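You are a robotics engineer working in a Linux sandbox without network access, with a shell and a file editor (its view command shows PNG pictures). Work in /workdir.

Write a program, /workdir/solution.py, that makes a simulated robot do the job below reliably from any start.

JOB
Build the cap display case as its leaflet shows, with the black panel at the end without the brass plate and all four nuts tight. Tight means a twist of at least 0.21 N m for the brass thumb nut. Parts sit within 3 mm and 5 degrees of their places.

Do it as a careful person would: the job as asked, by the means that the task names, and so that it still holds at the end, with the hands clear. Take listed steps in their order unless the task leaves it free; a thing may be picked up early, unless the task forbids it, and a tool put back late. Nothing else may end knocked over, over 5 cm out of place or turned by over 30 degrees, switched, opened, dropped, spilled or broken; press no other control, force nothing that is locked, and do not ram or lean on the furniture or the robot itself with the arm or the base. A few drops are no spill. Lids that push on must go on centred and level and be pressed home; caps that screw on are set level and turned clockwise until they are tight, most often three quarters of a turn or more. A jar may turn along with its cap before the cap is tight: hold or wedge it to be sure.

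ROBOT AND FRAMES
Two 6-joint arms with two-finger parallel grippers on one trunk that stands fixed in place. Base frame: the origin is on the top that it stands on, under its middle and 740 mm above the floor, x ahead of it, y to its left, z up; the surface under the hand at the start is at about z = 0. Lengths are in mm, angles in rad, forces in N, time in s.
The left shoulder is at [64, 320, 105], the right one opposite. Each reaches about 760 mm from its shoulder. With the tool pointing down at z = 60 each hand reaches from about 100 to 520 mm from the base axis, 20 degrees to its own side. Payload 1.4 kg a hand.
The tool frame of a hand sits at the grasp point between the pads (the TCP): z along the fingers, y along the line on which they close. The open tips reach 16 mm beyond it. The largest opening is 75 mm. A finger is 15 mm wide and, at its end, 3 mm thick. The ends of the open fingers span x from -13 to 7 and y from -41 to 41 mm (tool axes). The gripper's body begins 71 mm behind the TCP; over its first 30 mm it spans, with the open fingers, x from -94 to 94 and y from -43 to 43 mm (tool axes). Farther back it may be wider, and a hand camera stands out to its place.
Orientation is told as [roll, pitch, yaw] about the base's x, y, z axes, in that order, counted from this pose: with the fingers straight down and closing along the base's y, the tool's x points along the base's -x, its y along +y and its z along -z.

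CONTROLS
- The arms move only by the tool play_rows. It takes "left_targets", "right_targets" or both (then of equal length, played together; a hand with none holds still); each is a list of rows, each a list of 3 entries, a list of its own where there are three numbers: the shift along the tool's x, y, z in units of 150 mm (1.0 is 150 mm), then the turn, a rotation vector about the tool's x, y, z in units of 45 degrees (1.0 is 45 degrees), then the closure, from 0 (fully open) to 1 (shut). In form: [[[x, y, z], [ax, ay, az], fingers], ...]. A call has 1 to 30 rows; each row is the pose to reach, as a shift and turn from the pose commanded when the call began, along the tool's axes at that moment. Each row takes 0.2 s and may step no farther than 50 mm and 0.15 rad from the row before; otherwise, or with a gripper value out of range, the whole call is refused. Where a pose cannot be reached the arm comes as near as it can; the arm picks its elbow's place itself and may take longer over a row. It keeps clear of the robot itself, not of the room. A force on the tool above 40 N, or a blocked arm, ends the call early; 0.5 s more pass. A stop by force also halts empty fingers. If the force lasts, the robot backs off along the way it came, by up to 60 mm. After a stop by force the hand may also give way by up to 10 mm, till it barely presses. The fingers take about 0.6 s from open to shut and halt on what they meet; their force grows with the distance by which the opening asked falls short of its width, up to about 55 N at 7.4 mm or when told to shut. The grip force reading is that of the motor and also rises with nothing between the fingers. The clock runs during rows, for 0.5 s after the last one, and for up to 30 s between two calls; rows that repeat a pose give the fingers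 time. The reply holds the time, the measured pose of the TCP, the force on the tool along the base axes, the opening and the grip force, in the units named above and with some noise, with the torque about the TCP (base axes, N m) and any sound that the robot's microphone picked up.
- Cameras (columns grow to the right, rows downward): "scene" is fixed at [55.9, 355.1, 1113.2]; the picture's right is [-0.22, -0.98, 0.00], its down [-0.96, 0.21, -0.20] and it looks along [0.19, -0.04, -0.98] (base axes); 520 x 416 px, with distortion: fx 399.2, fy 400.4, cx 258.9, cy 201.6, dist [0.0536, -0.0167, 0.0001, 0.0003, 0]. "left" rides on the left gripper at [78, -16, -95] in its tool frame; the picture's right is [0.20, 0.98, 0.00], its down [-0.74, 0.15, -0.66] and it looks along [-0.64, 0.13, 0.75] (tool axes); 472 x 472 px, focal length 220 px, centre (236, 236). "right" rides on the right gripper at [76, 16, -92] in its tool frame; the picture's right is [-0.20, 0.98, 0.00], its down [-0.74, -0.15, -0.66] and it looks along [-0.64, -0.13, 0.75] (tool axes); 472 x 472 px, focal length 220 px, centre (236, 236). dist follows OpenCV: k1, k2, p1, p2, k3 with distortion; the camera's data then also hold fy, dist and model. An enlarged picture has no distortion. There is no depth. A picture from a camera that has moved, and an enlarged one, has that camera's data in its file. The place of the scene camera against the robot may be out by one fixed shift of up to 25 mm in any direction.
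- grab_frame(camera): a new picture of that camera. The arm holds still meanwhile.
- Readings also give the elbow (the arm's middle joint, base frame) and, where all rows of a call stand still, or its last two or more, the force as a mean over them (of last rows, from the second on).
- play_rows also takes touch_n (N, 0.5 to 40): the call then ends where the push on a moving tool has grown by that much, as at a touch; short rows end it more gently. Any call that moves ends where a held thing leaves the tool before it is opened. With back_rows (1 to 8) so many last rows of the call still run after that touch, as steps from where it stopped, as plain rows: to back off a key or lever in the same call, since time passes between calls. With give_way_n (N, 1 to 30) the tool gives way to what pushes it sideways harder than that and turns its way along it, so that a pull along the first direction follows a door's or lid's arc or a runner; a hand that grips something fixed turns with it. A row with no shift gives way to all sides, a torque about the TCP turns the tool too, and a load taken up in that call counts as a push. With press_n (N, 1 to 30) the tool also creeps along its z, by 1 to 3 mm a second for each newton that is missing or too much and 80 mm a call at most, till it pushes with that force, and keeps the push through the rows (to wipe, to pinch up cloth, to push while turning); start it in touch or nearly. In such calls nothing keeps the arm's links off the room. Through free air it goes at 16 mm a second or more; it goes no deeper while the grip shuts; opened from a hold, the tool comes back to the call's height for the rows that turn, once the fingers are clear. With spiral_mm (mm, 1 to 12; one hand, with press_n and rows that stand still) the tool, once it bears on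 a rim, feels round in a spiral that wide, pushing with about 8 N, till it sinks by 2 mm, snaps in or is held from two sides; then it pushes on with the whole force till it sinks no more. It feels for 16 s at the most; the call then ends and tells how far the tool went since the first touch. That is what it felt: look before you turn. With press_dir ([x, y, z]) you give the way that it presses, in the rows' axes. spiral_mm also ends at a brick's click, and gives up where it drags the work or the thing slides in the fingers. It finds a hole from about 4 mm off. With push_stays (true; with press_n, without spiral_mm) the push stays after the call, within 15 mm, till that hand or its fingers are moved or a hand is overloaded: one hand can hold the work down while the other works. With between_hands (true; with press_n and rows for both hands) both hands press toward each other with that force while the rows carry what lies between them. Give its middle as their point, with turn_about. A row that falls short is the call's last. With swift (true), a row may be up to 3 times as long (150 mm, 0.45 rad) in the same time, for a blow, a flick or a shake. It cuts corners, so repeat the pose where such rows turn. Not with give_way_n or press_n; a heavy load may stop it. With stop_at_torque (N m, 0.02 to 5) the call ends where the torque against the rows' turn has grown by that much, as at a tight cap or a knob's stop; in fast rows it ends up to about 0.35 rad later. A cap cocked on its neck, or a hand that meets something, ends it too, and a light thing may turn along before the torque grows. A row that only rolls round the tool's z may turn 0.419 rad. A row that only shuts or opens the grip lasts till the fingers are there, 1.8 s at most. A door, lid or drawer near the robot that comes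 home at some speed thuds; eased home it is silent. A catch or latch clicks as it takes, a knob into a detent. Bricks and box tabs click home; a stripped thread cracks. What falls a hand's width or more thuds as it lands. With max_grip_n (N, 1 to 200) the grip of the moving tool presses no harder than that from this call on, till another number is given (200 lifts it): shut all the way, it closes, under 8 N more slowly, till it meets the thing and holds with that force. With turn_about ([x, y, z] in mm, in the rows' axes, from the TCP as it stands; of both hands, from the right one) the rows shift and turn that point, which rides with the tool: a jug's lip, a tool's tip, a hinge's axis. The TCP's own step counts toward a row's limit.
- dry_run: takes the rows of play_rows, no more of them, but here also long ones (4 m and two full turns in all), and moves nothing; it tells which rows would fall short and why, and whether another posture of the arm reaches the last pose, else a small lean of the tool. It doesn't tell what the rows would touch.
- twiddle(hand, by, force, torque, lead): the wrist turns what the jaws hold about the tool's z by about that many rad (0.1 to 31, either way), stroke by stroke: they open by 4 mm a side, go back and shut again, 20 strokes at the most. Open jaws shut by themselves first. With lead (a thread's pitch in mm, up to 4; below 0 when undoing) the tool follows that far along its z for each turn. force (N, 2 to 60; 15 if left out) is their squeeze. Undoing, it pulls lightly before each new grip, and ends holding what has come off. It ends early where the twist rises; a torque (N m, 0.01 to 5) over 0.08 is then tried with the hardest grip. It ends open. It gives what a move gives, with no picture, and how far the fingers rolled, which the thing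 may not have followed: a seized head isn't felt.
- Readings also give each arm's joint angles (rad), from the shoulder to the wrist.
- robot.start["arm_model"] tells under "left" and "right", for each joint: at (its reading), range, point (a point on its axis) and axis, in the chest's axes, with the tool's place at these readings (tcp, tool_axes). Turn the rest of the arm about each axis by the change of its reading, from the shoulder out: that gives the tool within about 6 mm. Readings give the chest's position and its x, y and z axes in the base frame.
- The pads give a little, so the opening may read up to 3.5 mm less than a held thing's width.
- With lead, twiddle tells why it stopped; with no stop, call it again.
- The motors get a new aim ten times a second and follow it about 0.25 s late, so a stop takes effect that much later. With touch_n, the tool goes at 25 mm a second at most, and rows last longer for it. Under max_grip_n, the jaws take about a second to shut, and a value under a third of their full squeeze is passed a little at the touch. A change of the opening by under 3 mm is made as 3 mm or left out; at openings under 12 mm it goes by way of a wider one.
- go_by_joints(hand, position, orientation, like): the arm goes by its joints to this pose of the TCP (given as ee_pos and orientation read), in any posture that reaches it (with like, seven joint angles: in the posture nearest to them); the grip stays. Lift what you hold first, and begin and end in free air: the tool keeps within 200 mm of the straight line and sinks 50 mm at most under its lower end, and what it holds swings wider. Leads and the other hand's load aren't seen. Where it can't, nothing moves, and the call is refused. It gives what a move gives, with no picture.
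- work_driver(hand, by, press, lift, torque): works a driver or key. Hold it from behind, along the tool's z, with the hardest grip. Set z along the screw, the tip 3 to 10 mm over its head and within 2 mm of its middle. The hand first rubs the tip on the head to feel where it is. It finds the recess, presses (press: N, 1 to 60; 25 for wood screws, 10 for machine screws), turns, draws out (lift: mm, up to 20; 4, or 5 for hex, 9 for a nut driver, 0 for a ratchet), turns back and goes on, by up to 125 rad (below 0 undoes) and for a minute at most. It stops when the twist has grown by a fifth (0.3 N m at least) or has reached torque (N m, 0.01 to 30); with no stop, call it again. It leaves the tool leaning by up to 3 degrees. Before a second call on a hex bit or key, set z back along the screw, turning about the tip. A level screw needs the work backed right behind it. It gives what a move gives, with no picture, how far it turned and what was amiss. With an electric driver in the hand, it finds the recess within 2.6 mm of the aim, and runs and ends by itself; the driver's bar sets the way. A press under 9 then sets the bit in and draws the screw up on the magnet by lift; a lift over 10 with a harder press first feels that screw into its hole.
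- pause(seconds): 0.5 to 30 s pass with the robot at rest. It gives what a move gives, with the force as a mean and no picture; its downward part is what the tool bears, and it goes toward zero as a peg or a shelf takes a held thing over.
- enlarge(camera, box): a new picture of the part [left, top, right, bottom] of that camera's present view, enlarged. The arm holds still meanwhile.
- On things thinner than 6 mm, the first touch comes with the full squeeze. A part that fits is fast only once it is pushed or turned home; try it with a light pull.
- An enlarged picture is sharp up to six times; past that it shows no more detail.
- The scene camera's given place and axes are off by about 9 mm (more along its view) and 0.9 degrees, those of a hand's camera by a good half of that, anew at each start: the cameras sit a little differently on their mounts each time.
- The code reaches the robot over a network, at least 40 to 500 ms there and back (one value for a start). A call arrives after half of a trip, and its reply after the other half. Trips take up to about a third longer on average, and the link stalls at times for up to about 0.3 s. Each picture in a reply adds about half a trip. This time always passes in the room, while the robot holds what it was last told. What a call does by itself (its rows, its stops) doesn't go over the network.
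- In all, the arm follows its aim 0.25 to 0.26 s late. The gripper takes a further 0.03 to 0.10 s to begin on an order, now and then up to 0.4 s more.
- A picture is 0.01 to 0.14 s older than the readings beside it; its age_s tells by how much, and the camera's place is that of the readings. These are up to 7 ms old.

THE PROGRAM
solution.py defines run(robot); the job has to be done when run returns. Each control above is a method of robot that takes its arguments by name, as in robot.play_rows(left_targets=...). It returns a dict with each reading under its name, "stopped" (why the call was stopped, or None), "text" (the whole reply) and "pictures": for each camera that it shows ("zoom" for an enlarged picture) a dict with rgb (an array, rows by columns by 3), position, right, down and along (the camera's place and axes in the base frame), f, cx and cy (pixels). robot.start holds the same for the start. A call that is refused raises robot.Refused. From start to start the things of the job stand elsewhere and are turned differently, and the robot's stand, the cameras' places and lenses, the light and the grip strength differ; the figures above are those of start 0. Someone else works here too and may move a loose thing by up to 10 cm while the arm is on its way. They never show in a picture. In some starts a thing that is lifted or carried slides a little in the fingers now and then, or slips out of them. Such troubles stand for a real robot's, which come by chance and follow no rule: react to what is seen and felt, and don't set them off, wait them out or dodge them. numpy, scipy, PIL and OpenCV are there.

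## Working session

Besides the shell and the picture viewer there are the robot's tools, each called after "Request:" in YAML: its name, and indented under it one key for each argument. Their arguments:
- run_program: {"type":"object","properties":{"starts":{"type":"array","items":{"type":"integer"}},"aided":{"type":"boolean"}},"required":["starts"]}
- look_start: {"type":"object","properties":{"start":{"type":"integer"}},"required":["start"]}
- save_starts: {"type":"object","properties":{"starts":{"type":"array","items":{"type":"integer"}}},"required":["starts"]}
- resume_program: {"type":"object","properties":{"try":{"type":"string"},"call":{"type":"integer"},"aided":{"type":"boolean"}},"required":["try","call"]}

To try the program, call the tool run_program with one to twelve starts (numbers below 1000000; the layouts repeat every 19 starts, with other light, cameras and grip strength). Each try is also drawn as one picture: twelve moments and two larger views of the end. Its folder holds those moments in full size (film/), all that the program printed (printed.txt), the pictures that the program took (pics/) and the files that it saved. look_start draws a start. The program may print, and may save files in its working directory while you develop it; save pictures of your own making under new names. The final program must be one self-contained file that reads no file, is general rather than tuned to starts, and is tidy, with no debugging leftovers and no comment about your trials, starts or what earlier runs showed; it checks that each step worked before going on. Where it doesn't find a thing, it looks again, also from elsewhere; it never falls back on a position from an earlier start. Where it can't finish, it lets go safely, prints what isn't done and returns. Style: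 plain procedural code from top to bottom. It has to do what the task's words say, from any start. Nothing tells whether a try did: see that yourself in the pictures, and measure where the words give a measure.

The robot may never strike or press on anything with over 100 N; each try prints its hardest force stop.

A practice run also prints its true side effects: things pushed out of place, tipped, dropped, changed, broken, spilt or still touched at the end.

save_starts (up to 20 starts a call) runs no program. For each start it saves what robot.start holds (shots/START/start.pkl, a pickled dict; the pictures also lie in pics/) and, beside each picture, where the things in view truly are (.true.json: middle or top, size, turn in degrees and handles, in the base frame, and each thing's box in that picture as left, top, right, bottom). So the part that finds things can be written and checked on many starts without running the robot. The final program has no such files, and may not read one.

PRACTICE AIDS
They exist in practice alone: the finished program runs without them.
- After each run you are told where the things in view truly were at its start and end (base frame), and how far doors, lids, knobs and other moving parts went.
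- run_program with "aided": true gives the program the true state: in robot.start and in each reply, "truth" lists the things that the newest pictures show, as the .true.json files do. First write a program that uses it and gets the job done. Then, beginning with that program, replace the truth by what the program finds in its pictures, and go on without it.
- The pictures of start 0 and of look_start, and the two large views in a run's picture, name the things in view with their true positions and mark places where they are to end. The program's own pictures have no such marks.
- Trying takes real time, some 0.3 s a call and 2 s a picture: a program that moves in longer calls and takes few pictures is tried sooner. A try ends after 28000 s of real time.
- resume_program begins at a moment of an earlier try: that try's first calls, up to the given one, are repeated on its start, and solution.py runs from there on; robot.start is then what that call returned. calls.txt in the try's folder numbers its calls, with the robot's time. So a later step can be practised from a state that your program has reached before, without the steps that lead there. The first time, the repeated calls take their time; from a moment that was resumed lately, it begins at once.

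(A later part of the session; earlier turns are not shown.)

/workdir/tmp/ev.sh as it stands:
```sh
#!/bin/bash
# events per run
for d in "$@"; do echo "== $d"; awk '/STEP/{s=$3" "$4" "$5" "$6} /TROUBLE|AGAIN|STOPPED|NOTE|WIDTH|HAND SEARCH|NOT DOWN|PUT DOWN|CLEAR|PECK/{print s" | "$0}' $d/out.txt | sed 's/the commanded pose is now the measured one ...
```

```bash
cd /workdir; for s in 33 35 36 21 23 24 20 28 29 26 19; do tmp/ev.sh runs/029_start$s | cut -c1-130 | awk 'NR<=22'; done
```

```text
== runs/029_start33
1 finding the parts | [251] HAND SEARCH post 8 [ 20 450 400 780   0   0]
1 finding the parts | [338] HAND SEARCH cap block 8 [280 680 420 800   0   0]
1 finding the parts | [447] HAND SEARCH long panel 8 [180 500 300 680   0   0]
1 finding the parts | [481] HAND SEARCH short panel 8 [204.67 484.67 303.76 583.76  -0.     0.  ]
1 finding the parts | [516] HAND SEARCH black panel 8 [204.67 484.67 303.76 583.76  -0.     0.  ]
2 gathering the nuts | [615] STOPPED play_rows stopped in row 8 (right hand): the held thing left the tool; 
2 gathering the nuts | [616] AGAIN the arm was stopped in row 8 (right hand): the held thing left the tool; 
2 gathering the nuts | [616] TROUBLE the arm was stopped in row 8 (right hand): the held thing left the tool; 
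2 gathering the nuts | [740] STOPPED play_rows stopped in row 7 (right hand): the held thing left the tool; 
2 gathering the nuts | [741] TROUBLE the arm was stopped in row 7 (right hand): the held thing left the tool; 
2 gathering the nuts | [830] STOPPED play_rows stopped in row 12 (right hand): the held thing left the tool; 
2 gathering the nuts | [830] NOTE heard thud
2 gathering the nuts | [831] AGAIN the arm was stopped in row 12 (right hand): the held thing left the tool; 
2 gathering the nuts | [831] TROUBLE the arm was stopped in row 12 (right hand): the held thing left the tool; 
2 gathering the nuts | [834] NOTE right hand out of reach, approached as far as the arm can row 4 (row 4: joint 4 at its end (1 is
7 post 2  | [1241] WIDTH 0.0
7 post 2  | [1241] TROUBLE the post is not in the fingers
7 post 2  | [1303] WIDTH 0.0
7 post 2  | [1303] TROUBLE the post is not in the fingers
7 post 2  | [1428] WIDTH 0.0
7 post 2  | [1428] TROUBLE the post is not in the fingers
== runs/029_start35
1 finding the parts | [305] HAND SEARCH long panel 8 [180 500 300 680   0   0]
1 finding the parts | [339] HAND SEARCH short panel 8 [104.91 384.91 326.42 606.42   0.11   0.  ]
1 finding the parts | [373] HAND SEARCH black panel 8 [104.91 384.91 326.42 606.42   0.11   0.  ]
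9 post 4  | [976] NOT DOWN
== runs/029_start36
2 gathering the nuts | [371] TROUBLE the nut is no longer in its place
== runs/029_start21
== runs/029_start23
2 gathering the nuts | [409] STOPPED play_rows stopped in row 14 (right hand): the held thing left the tool; 
2 gathering the nuts | [409] NOTE heard thud
2 gathering the nuts | [410] AGAIN the arm was stopped in row 14 (right hand): the held thing left the tool; 
2 gathering the nuts | [410] TROUBLE the arm was stopped in row 14 (right hand): the held thing left the tool; 
2 gathering the nuts | [413] NOTE right hand out of reach, approached as far as the arm can row 3 (row 3: joint 4 at its end (1 is
4 setting the plinth | [865] TROUBLE the plinth does not come to a place where the arm reaches all of it
7 post 2  | [1008] NOTE left hand out of reach, approached as far as the arm can row 27 (row 27: joint 4 at its end (1 is at the s
7 post 2  | [1009] AGAIN a pose is out of reach
7 post 2  | [1010] NOTE left hand out of reach, approached as far as the arm can row 7 (row 7: joint 4 at its end (1 is at the sho
7 post 2  | [1012] NOTE left hand out of reach, approached as far as the arm can row 3 (row 3: joint 4 at its end (1 is at the sho
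7 post 2  | [1015] NOTE left hand out of reach, approached as far as the arm can row 1 (row 1: joint 4 at its end (1 is at the sho
18 nut 3  | [1843] PECK (-0.3, 0)
18 nut 3  | [1941] WIDTH 29.3
18 nut 3  | [1941] TROUBLE the nut is not in the fingers
== runs/029_start24
1 finding the parts | [264] HAND SEARCH post 8 [ 20 450 400 780   0   0]
1 finding the parts | [355] HAND SEARCH post 14 [ 20 450 400 780   0   0]
1 finding the parts | [457] HAND SEARCH cap block 8 [280 680 420 800   0   0]
1 finding the parts | [575] HAND SEARCH long panel 8 [180 500 300 680   0   0]
1 finding the parts | [610] HAND SEARCH short panel 8 [-10.59 269.41 174.51 454.51   0.36   0.  ]
1 finding the parts | [627] HAND SEARCH short panel 14 [-10.59 269.41 174.51 454.51   0.36   0.  ]
1 finding the parts | [656] TROUBLE the short panel is not to be seen
1 finding the parts | [1225] HAND SEARCH post 8 [132.54 392.54 415.02 675.02   0.25   0.  ]
1 finding the parts | [1286] HAND SEARCH short panel 8 [-11.51 268.49 173.21 453.21   0.37   0.  ]
1 finding the parts | [1302] HAND SEARCH short panel 14 [-11.51 268.49 173.21 453.21   0.37   0.  ]
1 finding the parts | [1330] TROUBLE the short panel is not to be seen
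== runs/029_start20
2 gathering the nuts | [375] NOTE right hand out of reach, approached as far as the arm can row 3 (row 3: the arm would meet the r
2 gathering the nuts | [377] NOTE right hand out of reach, approached as far as the arm can row 3 (row 3: the arm would meet the r
2 gathering the nuts | [378] TROUBLE a pose is out of reach
2 gathering the nuts | [490] NOTE right hand out of reach, approached as far as the arm can row 3 (row 3: the arm would meet the r
2 gathering the nuts | [492] NOTE right hand out of reach, approached as far as the arm can row 4 (row 4: the arm would meet the r
2 gathering the nuts | [493] TROUBLE a pose is out of reach
2 gathering the nuts | [553] NOTE right hand out of reach, approached as far as the arm can row 3 (row 3: the arm would meet the r
2 gathering the nuts | [555] NOTE right hand out of reach, approached as far as the arm can row 3 (row 3: the arm would meet the r
2 gathering the nuts | [556] TROUBLE a pose is out of reach
2 gathering the nuts | [667] NOT DOWN
2 gathering the nuts | [701] NOTE left hand out of reach, approached as far as the arm can row 2 (row 2: the arm would meet the ot
2 gathering the nuts | [706] TROUBLE something is in the way
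2 gathering the nuts | [769] NOTE left hand out of reach, approached as far as the arm can row 2 (row 2: the arm would meet the ro
2 gathering the nuts | [774] TROUBLE something is in the way
== runs/029_start28
2 gathering the nuts | [366] TROUBLE the nut is no longer in its place
2 gathering the nuts | [488] STOPPED play_rows stopped in row 6 (right hand): the held thing left the tool; 
2 gathering the nuts | [489] TROUBLE the arm was stopped in row 6 (right hand): the held thing left the tool; 
2 gathering the nuts | [599] STOPPED play_rows stopped in row 7 (right hand): the held thing left the tool; 
2 gathering the nuts | [600] TROUBLE the arm was stopped in row 7 (right hand): the held thing left the tool; 
7 post 2  | [967] PECK (-0.3, 0)
7 post 2  | [1000] NOTE left hand out of reach, approached as far as the arm can row 20 (row 20: the arm would meet the robot's bo
11 the black panel | [1252] AGAIN something is in the way
11 the black panel | [1282] AGAIN something is in the way
11 the black panel | [1316] AGAIN something is in the way
11 the black panel | [1346] AGAIN something is in the way
11 the black panel | [1346] TROUBLE something is in the way
11 the black panel | [1454] AGAIN something is in the way
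11 the black panel | [1483] AGAIN something is in the way
11 the black panel | [1512] AGAIN something is in the way
11 the black panel | [1543] AGAIN something is in the way
11 the black panel | [1543] TROUBLE something is in the way
11 the black panel | [1719] HAND SEARCH black panel 8 [169.65 429.65 273.56 533.56  -0.     0.  ]
11 the black panel | [1735] HAND SEARCH black panel 8 [169.65 429.65 273.56 533.56  -0.    16.  ]
11 the black panel | [1813] HAND SEARCH black panel 8 [158.79 438.79 343.31 623.31  -0.     0.  ]
11 the black panel | [1829] HAND SEARCH black panel 14 [169.65 429.65 273.56 533.56  -0.     0.  ]
== runs/029_start29
1 finding the parts | [265] HAND SEARCH post 8 [ 20 450 400 780   0   0]
1 finding the parts | [357] HAND SEARCH post 14 [ 20 450 400 780   0   0]
1 finding the parts | [475] HAND SEARCH cap block 8 [280 680 420 800   0   0]
1 finding the parts | [558] HAND SEARCH short panel 8 [226.98 506.98 309.46 589.46  -0.     0.  ]
1 finding the parts | [591] HAND SEARCH black panel 8 [226.98 506.98 309.46 589.46  -0.     0.  ]
1 finding the parts | [620] HAND SEARCH black panel 14 [226.98 506.98 309.46 589.46  -0.     0.  ]
1 finding the parts | [715] HAND SEARCH nut 8 [  60  660 -440  140    0    0]
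7 post 2  | [1144] STOPPED play_rows stopped in row 30 (left hand): the held thing left the tool; 
7 post 2  | [1144] NOTE heard thud
7 post 2  | [1145] AGAIN the arm was stopped in row 30 (left hand): the held thing left the tool; 
7 post 2  | [1145] TROUBLE the arm was stopped in row 30 (left hand): the held thing left the tool; 
8 post 3  | [1375] TROUBLE the post is no longer in its place
8 post 3  | [1697] HAND SEARCH post 8 [123.34 383.34 471.27 731.27  -0.17   0.  ]
8 post 3  | [1770] HAND SEARCH post 8 [123.34 383.34 471.27 731.27  -0.17 -12.  ]
8 post 3  | [1845] HAND SEARCH post 8 [123.34 383.34 471.27 731.27  -0.17  12.  ]
8 post 3  | [1880] HAND SEARCH post 8 [ 20 450 400 780   0   0]
18 nut 3  | [2690] PECK (-0.3, 0)
== runs/029_start26
1 finding the parts | [264] HAND SEARCH post 8 [ 20 450 400 780   0   0]
1 finding the parts | [349] HAND SEARCH post 14 [ 20 450 400 780   0   0]
1 finding the parts | [501] HAND SEARCH short panel 8 [202.39 482.39 232.95 512.95   0.16   0.  ]
1 finding the parts | [517] HAND SEARCH short panel 14 [202.39 482.39 232.95 512.95   0.16   0.  ]
1 finding the parts | [564] HAND SEARCH black panel 8 [202.39 482.39 232.95 512.95   0.16   0.  ]
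1 finding the parts | [580] HAND SEARCH black panel 14 [202.39 482.39 232.95 512.95   0.16   0.  ]
1 finding the parts | [609] TROUBLE the black panel is not to be seen
1 finding the parts | [1018] HAND SEARCH short panel 8 [192.79 452.79 315.97 575.97   0.16   0.  ]
1 finding the parts | [1046] HAND SEARCH short panel 8 [192.79 452.79 315.97 575.97   0.16  16.  ]
1 finding the parts | [1126] HAND SEARCH short panel 8 [136.97 416.97 337.58 617.58   0.16   0.  ]
1 finding the parts | [1143] HAND SEARCH short panel 14 [192.79 452.79 315.97 575.97   0.16   0.  ]
1 finding the parts | [1172] HAND SEARCH short panel 14 [192.79 452.79 315.97 575.97   0.16  16.  ]
1 finding the parts | [1268] HAND SEARCH black panel 8 [136.97 416.97 337.58 617.58   0.16   0.  ]
1 finding the parts | [1364] HAND SEARCH lid 8 [ 200  460 -260  160    0    0]
1 finding the parts | [1442] HAND SEARCH lid 14 [ 200  460 -260  160    0    0]
1 finding the parts | [1562] HAND SEARCH nut 8 [  60  660 -440  140    0    0]
1 finding the parts | [1625] HAND SEARCH nut 14 [  60  660 -440  140    0    0]
1 finding the parts | [1690] TROUBLE the nut is not to be seen
1 finding the parts | [1885] HAND SEARCH short panel 8 [ 94.48 354.48 319.18 579.18   0.15   0.  ]
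1 finding the parts | [1901] HAND SEARCH short panel 8 [ 94.48 354.48 319.18 579.18   0.15  16.  ]
1 finding the parts | [1978] HAND SEARCH short panel 8 [136.69 416.69 338.59 618.59   0.15   0.  ]
== runs/029_start19
2 gathering the nuts | [391] TROUBLE the nut is no longer in its place
16 nut 1  | [1352] WIDTH 14.3
16 nut 1  | [1352] TROUBLE the nut is not in the fingers
16 nut 1  | [1353] NOTE heard thud
16 nut 1  | [1572] HAND SEARCH nut 8 [332.62 592.62 -97.06 162.94   0.     0.  ]
16 nut 1  | [1589] HAND SEARCH nut 8 [332.62 592.62 -97.06 162.94   0.   147.2 ]
16 nut 1  | [1606] HAND SEARCH nut 8 [332.62 592.62 -97.06 162.94   0.    24.  ]
16 nut 1  | [1622] HAND SEARCH nut 8 [  60  660 -440  140    0    0]
16 nut 1  | [1675] HAND SEARCH nut 14 [332.62 592.62 -97.06 162.94   0.     0.  ]
16 nut 1  | [1703] HAND SEARCH nut 14 [332.62 592.62 -97.06 162.94   0.   147.2 ]
16 nut 1  | [1731] HAND SEARCH nut 14 [332.62 592.62 -97.06 162.94   0.    24.  ]
16 nut 1  | [1761] HAND SEARCH nut 14 [  60  660 -440  140    0    0]
16 nut 1  | [1826] TROUBLE the nut is not to be seen
16 nut 1  | [2043] HAND SEARCH nut 8 [332.76 592.76 -96.52 163.48   0.     0.  ]
16 nut 1  | [2070] HAND SEARCH nut 8 [332.76 592.76 -96.52 163.48   0.   147.2 ]
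16 nut 1  | [2086] HAND SEARCH nut 8 [332.76 592.76 -96.52 163.48   0.    24.  ]
16 nut 1  | [2114] HAND SEARCH nut 8 [  60  660 -440  140    0    0]
16 nut 1  | [2167] HAND SEARCH nut 14 [332.76 592.76 -96.52 163.48   0.     0.  ]
16 nut 1  | [2195] HAND SEARCH nut 14 [332.76 592.76 -96.52 163.48   0.   147.2 ]
16 nut 1  | [2223] HAND SEARCH nut 14 [332.76 592.76 -96.52 163.48   0.    24.  ]
16 nut 1  | [2252] HAND SEARCH nut 14 [  60  660 -440  140    0    0]
```

```bash
cd /workdir && ls && wc -l src/* && cat tmp/ev.sh && ls runs | tail -20
```

```text
an0.py
an1.py
an2.py
an3.py
final.py
kin0.py
lab.py
mk.sh
mkfinal.py
mont.py
old
pics
runs
shots
solution.py
src
src_old1
src_old2
start0
tmp
    72 src/dev.py
    30 src/e1.py
    26 src/e2.py
    32 src/e3.py
    82 src/kin.py
   161 src/p1.py
   251 src/p2.py
   218 src/p3.py
   176 src/p4.py
    59 src/p5.py
   163 src/p6.py
    58 src/p7.py
   386 src/p8.py
   372 src/p9.py
    63 src/s1.py
  2149 total
#!/bin/bash
# events per run
for d in "$@"; do echo "== $d"; awk '/STEP/{s=$3" "$4" "$5" "$6} /TROUBLE|AGAIN|STOPPED|NOTE|WIDTH|HAND SEARCH|NOT DOWN|PUT DOWN|CLEAR|PECK/{print s" | "$0}' $d/out.txt | sed 's/the commanded pose is now the measured one//' | cut -c1-170; done
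027_start2
027_start3
027_start4
027_start5
027_start6
027_start7
027_start8
027_start9
028_start8
029_start19
029_start20
029_start21
029_start23
029_start24
029_start26
029_start28
029_start29
029_start33
029_start35
029_start36
```

```bash
cd /workdir && cat src/p1*.py src/p2*.py
```

```text
"""Builds the cap display case.  Lengths are in mm, angles in rad, poses are 4 x 4 matrices."""
import itertools

import cv2
import numpy as np
from scipy import ndimage
from scipy.optimize import least_squares
from scipy.spatial.transform import Rotation


class Trouble(Exception):
    """A step did not work."""


# ---------------------------------------------------------------- poses

DEG = np.pi / 180


def rot(vector):
    return cv2.Rodrigues(np.array(vector, float))[0]


def rotvec(R):
    return Rotation.from_matrix(R).as_rotvec()


def rx(angle):
    return rot([angle, 0, 0])


def ry(angle):
    return rot([0, angle, 0])


def rz(angle):
    return rot([0, 0, angle])


def pose(R=np.eye(3), place=(0, 0, 0)):
    T = np.eye(4)
    T[:3, :3], T[:3, 3] = R, place
    return T


def shift(x, y, z):
    return pose(place=(x, y, z))


def up(height):
    return shift(0, 0, height)


def flat(x, y, yaw=0.0, z=0.0):
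    return pose(rz(yaw), (x, y, z))


def nudge(six):
    return pose(rot(six[:3]), six[3:6])


def six_of(T):
    return np.r_[rotvec(T[:3, :3]), T[:3, 3]]


def inv(T):
    return pose(T[:3, :3].T, -T[:3, :3].T @ T[:3, 3])


def apply(T, points):
    return np.asarray(points, float) @ T[:3, :3].T + T[:3, 3]


def between(A, B, part):
    turn = rot(part * rotvec(A[:3, :3].T @ B[:3, :3]))
    return pose(A[:3, :3] @ turn, A[:3, 3] + part * (B[:3, 3] - A[:3, 3]))


def yaw_of(T):
    return np.arctan2(T[1, 0] - T[0, 1], T[0, 0] + T[1, 1])


def wrap(angle, period=2 * np.pi):
    return (angle + period / 2) % period - period / 2


def norm(vectors):
    return np.linalg.norm(vectors, axis=-1)


def corners(xs, ys, zs):
    return np.array(list(itertools.product(xs, ys, zs)), float)


# ---------------------------------------------------------------- the arms' geometry

DOWN = np.diag([-1.0, 1.0, -1.0])
SIDE = {'left': 1.0, 'right': -1.0}
LOW = np.array([-2.58, -1.535, 0.55, -1.535, -1.535, -2.059])
HIGH = np.array([2.58, 2.059, 3.054, 1.535, 1.535, 2.059])
UPPER, FORE, FORE_BEND = 264.0, np.hypot(245.0, 60.0), np.arctan2(60.0, 245.0)
WRIST_TO_TCP = pose(DOWN, (-44, 0, -166.3))
PADS = np.array([-3.0, 0.0, 8.0])


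def shoulder(hand):
    return np.array([60.0, 300.0 * SIDE[hand], 105.0])


def forward(hand, q):
    """The tool's pose at the joint angles: base yaw, shoulder, elbow, wrist pitch, wrist yaw, roll."""
    T = pose(rz(q[0]), shoulder(hand)) @ pose(ry(q[1]), (20, 0, 0))
    T = T @ pose(ry(q[2] - np.pi / 2), (0, 0, UPPER)) @ pose(ry(q[3] - np.pi / 2), (245, 0, 60))
    return T @ pose(rx(q[4]) @ rz(q[5]), (0, 0, -74)) @ WRIST_TO_TCP


def inverse(hand, T):
    """The joint angles for a pose of the tool; not numbers where the arm is too short."""
    wrist = apply(T, WRIST_TO_TCP[:3, 3]) - shoulder(hand)
    yaw = np.arctan2(wrist[1], wrist[0])
    R = rz(-yaw) @ T[:3, :3] @ DOWN
    pitch, swing, roll = np.arctan2(R[0, 2], R[2, 2]), -np.arcsin(R[1, 2]), np.arctan2(R[1, 0], R[1, 1])
    out, up = np.hypot(*wrist[:2]) - 20 + 74 * np.sin(pitch), wrist[2] + 74 * np.cos(pitch)
    span = np.hypot(out, up)
    if not UPPER - FORE < span < UPPER + FORE:
        return np.full(6, np.nan)
    lean = np.arctan2(out, up) - np.arccos((UPPER ** 2 + span ** 2 - FORE ** 2) / (2 * UPPER * span))
    elbow = np.pi - np.arccos((UPPER ** 2 + FORE ** 2 - span ** 2) / (2 * UPPER * FORE)) + FORE_BEND
    return np.array([yaw, lean, elbow, pitch - lean - elbow + np.pi, swing, roll])


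def pointing(place, tilt, heading, roll=0.0):
    """A pose of the tool whose fingers lean from straight down by tilt toward heading."""
    return pose(rz(heading) @ ry(-tilt) @ rz(roll) @ DOWN, place)


def hand_parts(hand, width):
    """Two fingers and their carriage as corner points in the tool's frame."""
    parts = []
    for side in (-1, 1):
        inner = side * width / 2
        parts.append(np.vstack([corners((-13, 7), (inner, inner + side * 3.5), (16,)),
                                corners((-90, 8), (inner, inner + side * 12), (-55,)),
                                corners((-62, 6), (inner + side * 23,), (-44, -55))]))
    return parts + [corners((-95, 8), (-50, 50), (-55, -110))]


def camera_box(hand):
    return corners((72, 98), (-6 * SIDE[hand], -29 * SIDE[hand]), (-89, -116))


def self_clearance(hand, q):
    """How far the hand's camera and fingers stay from the arm's own column and upper arm, and the mast."""
    points = apply(forward(hand, q), np.vstack([camera_box(hand), corners((-13, 7), (-40, 40), (16,))]))
    root = shoulder(hand) + rz(q[0]) @ [20, 0, 0]
    way = rz(q[0]) @ ry(q[1]) @ [0, 0, 1]
    along = np.clip((points - root) @ way, 0, UPPER)
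    column = np.hypot(norm(points[:, :2] - shoulder(hand)[:2]), np.maximum(points[:, 2] - 105, 0))
    return min(norm(points - root - along[:, None] * way).min(), column.min(), norm(points[:, :2]).min() - 15)


# ---------------------------------------------------------------- moving

FRICTION = np.array([6.0, 8.0, 7.5, 6.0, 5.5, 5.5]) / 1000
STIFFNESS = np.array([80.0, 80.0, 80.0, 10.0, 10.0, 10.0]) * 1000
BACKLASH = 0.0023
ABOVE_ALL = 178.0


def read_pose(reply, hand):
    R = Rotation.from_euler('xyz', reply[hand + '_orientation']).as_matrix() @ DOWN
    return pose(R, reply[hand + '_ee_pos'])


def camera_pose(picture):
    axes = np.array([picture['right'], picture['down'], picture['along']]).T
    return pose(Rotation.from_matrix(axes).as_matrix(), picture['position'])


def new_arm(robot, hand):
    """An arm's state.  'fault' holds the errors of its stand (6), joints (6) and camera mount (6)."""
    tool = read_pose(robot.start, hand)
    q = inverse(hand, tool)
    return dict(robot=robot, hand=hand, lens=inv(tool) @ camera_pose(robot.start['pictures'][hand]),
                fault=np.zeros(18), sent=tool, q=q, aim=q, way=np.zeros(6), bias=np.zeros(6),
                grip=0.0, width=robot.start[hand + '_gripper_width'], thing=None, dice=np.random.default_rng(1))


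def sag(q):
    """How far the gears yield to the arm's weight, by their spring and their backlash."""
    fore, pitch = q[1] + q[2] - np.pi / 2, q[1] + q[2] + q[3] - np.pi
    wrist, swing = -1.8 * np.sin(pitch), -0.66 * np.sin(q[4]) * np.cos(pitch)
    elbow = wrist + 5.4 * np.cos(fore) + 1.5 * np.sin(fore)
    lean = elbow + 8.9 * np.sin(q[1])
    return np.array([0, 0.62 * lean + 4.6 * (np.tanh((lean + 0.5) / 0.4) - 1), 1.1 * elbow, 3.6 * wrist,
                     8.4 * swing + 1.55 * np.tanh(swing / 0.03), 0]) / 1000


def tool_at(arm, q, fault=None):
    """Where the tool truly is at these joint readings."""
    fault = arm['fault'] if fault is None else fault
    return nudge(fault[:6]) @ forward(arm['hand'], q + fault[6:12] + sag(q))


def lens_at(arm, q, fault=None):
    fault = arm['fault'] if fault is None else fault
    return tool_at(arm, q, fault) @ arm['lens'] @ nudge(fault[12:])


def joints_for(arm, T):
    q = inverse(arm['hand'], inv(nudge(arm['fault'][:6])) @ T) - arm['fault'][6:12]
    return q - sag(q - sag(q - sag(q)))


def tool_now(arm):
    return tool_at(arm, arm['q'])


def tool_aim(arm):
    return tool_at(arm, arm['aim'])


def leeway(arm, T):
    """The least angle left to any joint's end at this pose; negative where it can't be taken."""
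    q = joints_for(arm, T)
    if np.isnan(q[0]):
        return -1.0
    return min((q - LOW).min(), (HIGH - q).min(), (self_clearance(arm['hand'], q) - 44) / 150)


def hand_points(arm):
    """The corners of the hand and of what it holds, which may hang a little low, in the tool's frame."""
    load = [apply(arm['held'] @ up(z), arm['thing']['kind']['box']) for z in (0, -12) if arm['thing']]
    return np.vstack(hand_parts(arm['hand'], arm['width']) + [camera_box(arm['hand'])] + load)


def take_reading(arm, tool):
    """Keeps the joint angles; the base joint's link follows its motor with backlash."""
    q = inverse(arm['hand'], tool)
    q[0] = np.clip(arm['q'][0], q[0] - BACKLASH, q[0] + BACKLASH)
    arm['q'] = q


def take_reply(arm, reply):
    hand = arm['hand']
    take_reading(arm, read_pose(reply, hand))
    arm['width'] = reply[hand + '_gripper_width']
    arm['force'], arm['torque'] = np.array(reply[hand + '_ft_force']), np.array(reply[hand + '_wrist_torque'])


def restart_command(arm):
    """Sets the commanded pose anew to where the arm is, so that later rows count from a known pose."""
    hand = arm['hand']
    T = forward(hand, np.clip(arm['q'], LOW, HIGH))
    angles = Rotation.from_matrix(T[:3, :3] @ DOWN).as_euler('xyz')
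    try:
        take_reply(arm, arm['robot'].go_by_joints(hand=hand, position=T[:3, 3].tolist(), orientation=angles.tolist()))
    except arm['robot'].Refused:
        pass
    arm['sent'], arm['aim'], arm['way'], arm['bias'] = T, arm['q'], np.zeros(6), np.zeros(6)


def give(arm, q, point, force):
    """How far the soft joints have to be led for this point of the tool to push with force."""
    here = apply(forward(arm['hand'], q), point)
    slopes = [(apply(forward(arm['hand'], q + 1e-4 * change), point) - here) / 1e-4 for change in np.eye(6)]
    return np.array(slopes) @ force / STIFFNESS


def play(arm, path, push=0.0, **options):
    """Plays joint angles, a row each, leading every joint by its friction and by push."""
    hand, poses, sent = arm['hand'], [], arm['sent']
    for q in path:
        if np.isnan(q[0]):
            raise Trouble('a pose is out of reach')
        arm['way'] = np.clip(arm['way'] + (q - arm['aim']) / 0.003, -1, 1)
        arm['aim'] = q
        lead = arm['bias'] + arm['way'] * FRICTION + push
        goal = forward(hand, np.clip(q + lead, LOW - 0.02, HIGH + 0.02))
        step = six_of(inv(sent) @ goal)
        count = int(max(norm(step[:3]) / 0.145, norm(step[3:]) / 48)) + 1
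        poses += [between(sent, goal, (k + 1) / count) for k in range(count)]
        sent = goal
    for first in range(0, len(poses), 30):
        steps = [six_of(inv(arm['sent']) @ T) for T in poses[first:first + 30]]
        rows = [[(s[3:] / 150).tolist(), (s[:3] / (np.pi / 4)).tolist(), arm['grip']] for s in steps]
        reply = arm['robot'].play_rows(**{hand + '_targets': rows}, **options)
        arm['sent'] = poses[first + len(rows) - 1]
        take_reply(arm, reply)
        if reply['stopped'] or any('out of reach' in key for key in reply):
            restart_command(arm)
            if reply['stopped']:
                raise Trouble(f"the arm was {reply['stopped']}")
            if norm((tool_now(arm) - tool_at(arm, path[-1]))[:3, 3]) > 25:
                raise Trouble('a pose is out of reach')
            return


def eased(count):
    return (1 - np.cos(np.pi * np.arange(1, count + 1) / count)) / 2


def glide(arm, goal, step=15.0, rest=0):
    """Moves the tool along a straight line."""
    start = tool_aim(arm)
    change = six_of(inv(start) @ goal)
    count = int(1.5 * max(norm(change[3:]), 300 * norm(change[:3])) / step) + 1
    path = [joints_for(arm, between(start, goal, part)) for part in eased(count)]
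    play(arm, path + path[-1:] * rest)


def raised(arm, q, floor):
    """The joint angles with the shoulder leant back, then the elbow opened, till hand and load are above floor."""
    q, points = q.copy(), hand_points(arm)
    while apply(tool_at(arm, q), points)[:, 2].min() < floor and q[2] > LOW[2]:
        q[1 if q[1] > -0.8 else 2] -= 0.01
    return q


def drawn_in(arm, q, reach=290.0):
    """Joint angles that hold the tool as q does, but no farther out than reach."""
    T = tool_at(arm, q)
    out = T[:2, 3] - shoulder(arm['hand'])[:2]
    for radius in np.arange(reach, norm(out), 20.0):
        nearer = shift(*(out * (radius / norm(out) - 1)), 0) @ T
        if leeway(arm, nearer) > 0.02:
            return joints_for(arm, nearer)
    return q


def travel(arm, goal, step=40.0, rest=0, floor=ABOVE_ALL):
    """Goes by the joints to the joint angles goal, over everything on the table and drawn in while it swings."""
    stops = [arm['aim'], raised(arm, arm['aim'], floor), raised(arm, goal, floor), goal]
    if abs(goal[0] - arm['aim'][0]) > 0.3:
        stops[2:2] = [drawn_in(arm, stops[1]), drawn_in(arm, stops[2])]
    path = []
    for k, (start, end) in enumerate(zip(stops, stops[1:])):
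        if abs(end - start).max() > 1e-6:
            count = int(1.3 * norm((end - start) * [400, 400, 350, 300, 250, 250]) / step) + 1
            leg = [start + part * (end - start) for part in eased(count)]
            path += [raised(arm, q, floor) for q in leg] if 0 < k < len(stops) - 2 else leg
    play(arm, path + [goal] * rest)


def straight_above(arm, T):
    """The pose over T at which the hand and its load clear everything, or as near to that as the arm gets."""
    points = hand_points(arm)
    while apply(T, points)[:, 2].min() < ABOVE_ALL and leeway(arm, up(4) @ T) > 0.01:
        T = up(4) @ T
    return T


def rise(arm):
    here = tool_aim(arm)
    above = straight_above(arm, here)
    if above is not here:
        glide(arm, above)


def go_to(arm, goal):
    """Rises, crosses over everything on the table and comes straight down to goal."""
    points = hand_points(arm)
    if norm((apply(tool_aim(arm), points) - apply(goal, points))[:, :2]).max() > 8:
        rise(arm)
        start, end = tool_aim(arm), straight_above(arm, goal)
        line = [between(start, end, part) for part in np.linspace(0, 1, 20)]
        if all(leeway(arm, T) > 0 and apply(T, points)[:, 2].min() > ABOVE_ALL - 2 for T in line):
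            glide(arm, end, 25)
        else:
            travel(arm, joints_for(arm, end), 25 if arm['thing'] else 40)
    glide(arm, goal, 12, rest=1)


def trim(arm, gain=0.7):
    """After a move: leads each joint from now on by what it has fallen short of its aim."""
    arm['bias'] = arm['bias'] + gain * (arm['aim'] - arm['q'])


def settle(arm, goal, near=1.0, points=PADS[None]):
    """Brings the tool to goal in free air, till these points of it are that near to their places sideways."""
    if abs(joints_for(arm, goal) - arm['aim']).max() > 1e-6:
        glide(arm, goal, 5, rest=1)
    bias = arm['bias']
    for k in range(14):
        miss = apply(tool_now(arm), points) - apply(goal, points)
        if norm(miss * [1, 1, 0.35]).max() < near * (1 + k / 20):
            break
        if norm(miss).max() > (8 if k > 3 else 30):
            log('MISS', k, miss)
            arm['bias'] = bias
            raise Trouble('something is in the way')
        lead = 0.8 * (arm['aim'] - arm['q'])
        way = np.clip(arm['way'] + lead / FRICTION, -1, 1) if k else arm['way']
        arm['bias'], arm['way'] = arm['bias'] + lead - (way - arm['way']) * FRICTION, way
        play(arm, [arm['aim']] * 2)
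    DEV['settle'].append((near, k, norm(miss * [1, 1, 0.35]).max()))


def relax(arm):
    """Takes the lead off the joints, so that the hand neither pushes nor pulls."""
    bias = arm['bias']
    for part in (0.6, 0.3, 0) if abs(bias).max() > 0.04 else (0,):
        arm['aim'], arm['bias'], arm['way'] = arm['q'], part * bias, np.zeros(6)
        play(arm, [arm['aim']] * 2)


def set_grip(arm, width, force=200):
    """Opens the fingers to width, or shuts them with force for a width of 0."""
    arm['grip'] = 1.0 if width == 0 else float(np.clip(1 - width / 75.5, 0, 1))
    play(arm, [arm['aim']] * 2, max_grip_n=force)
```

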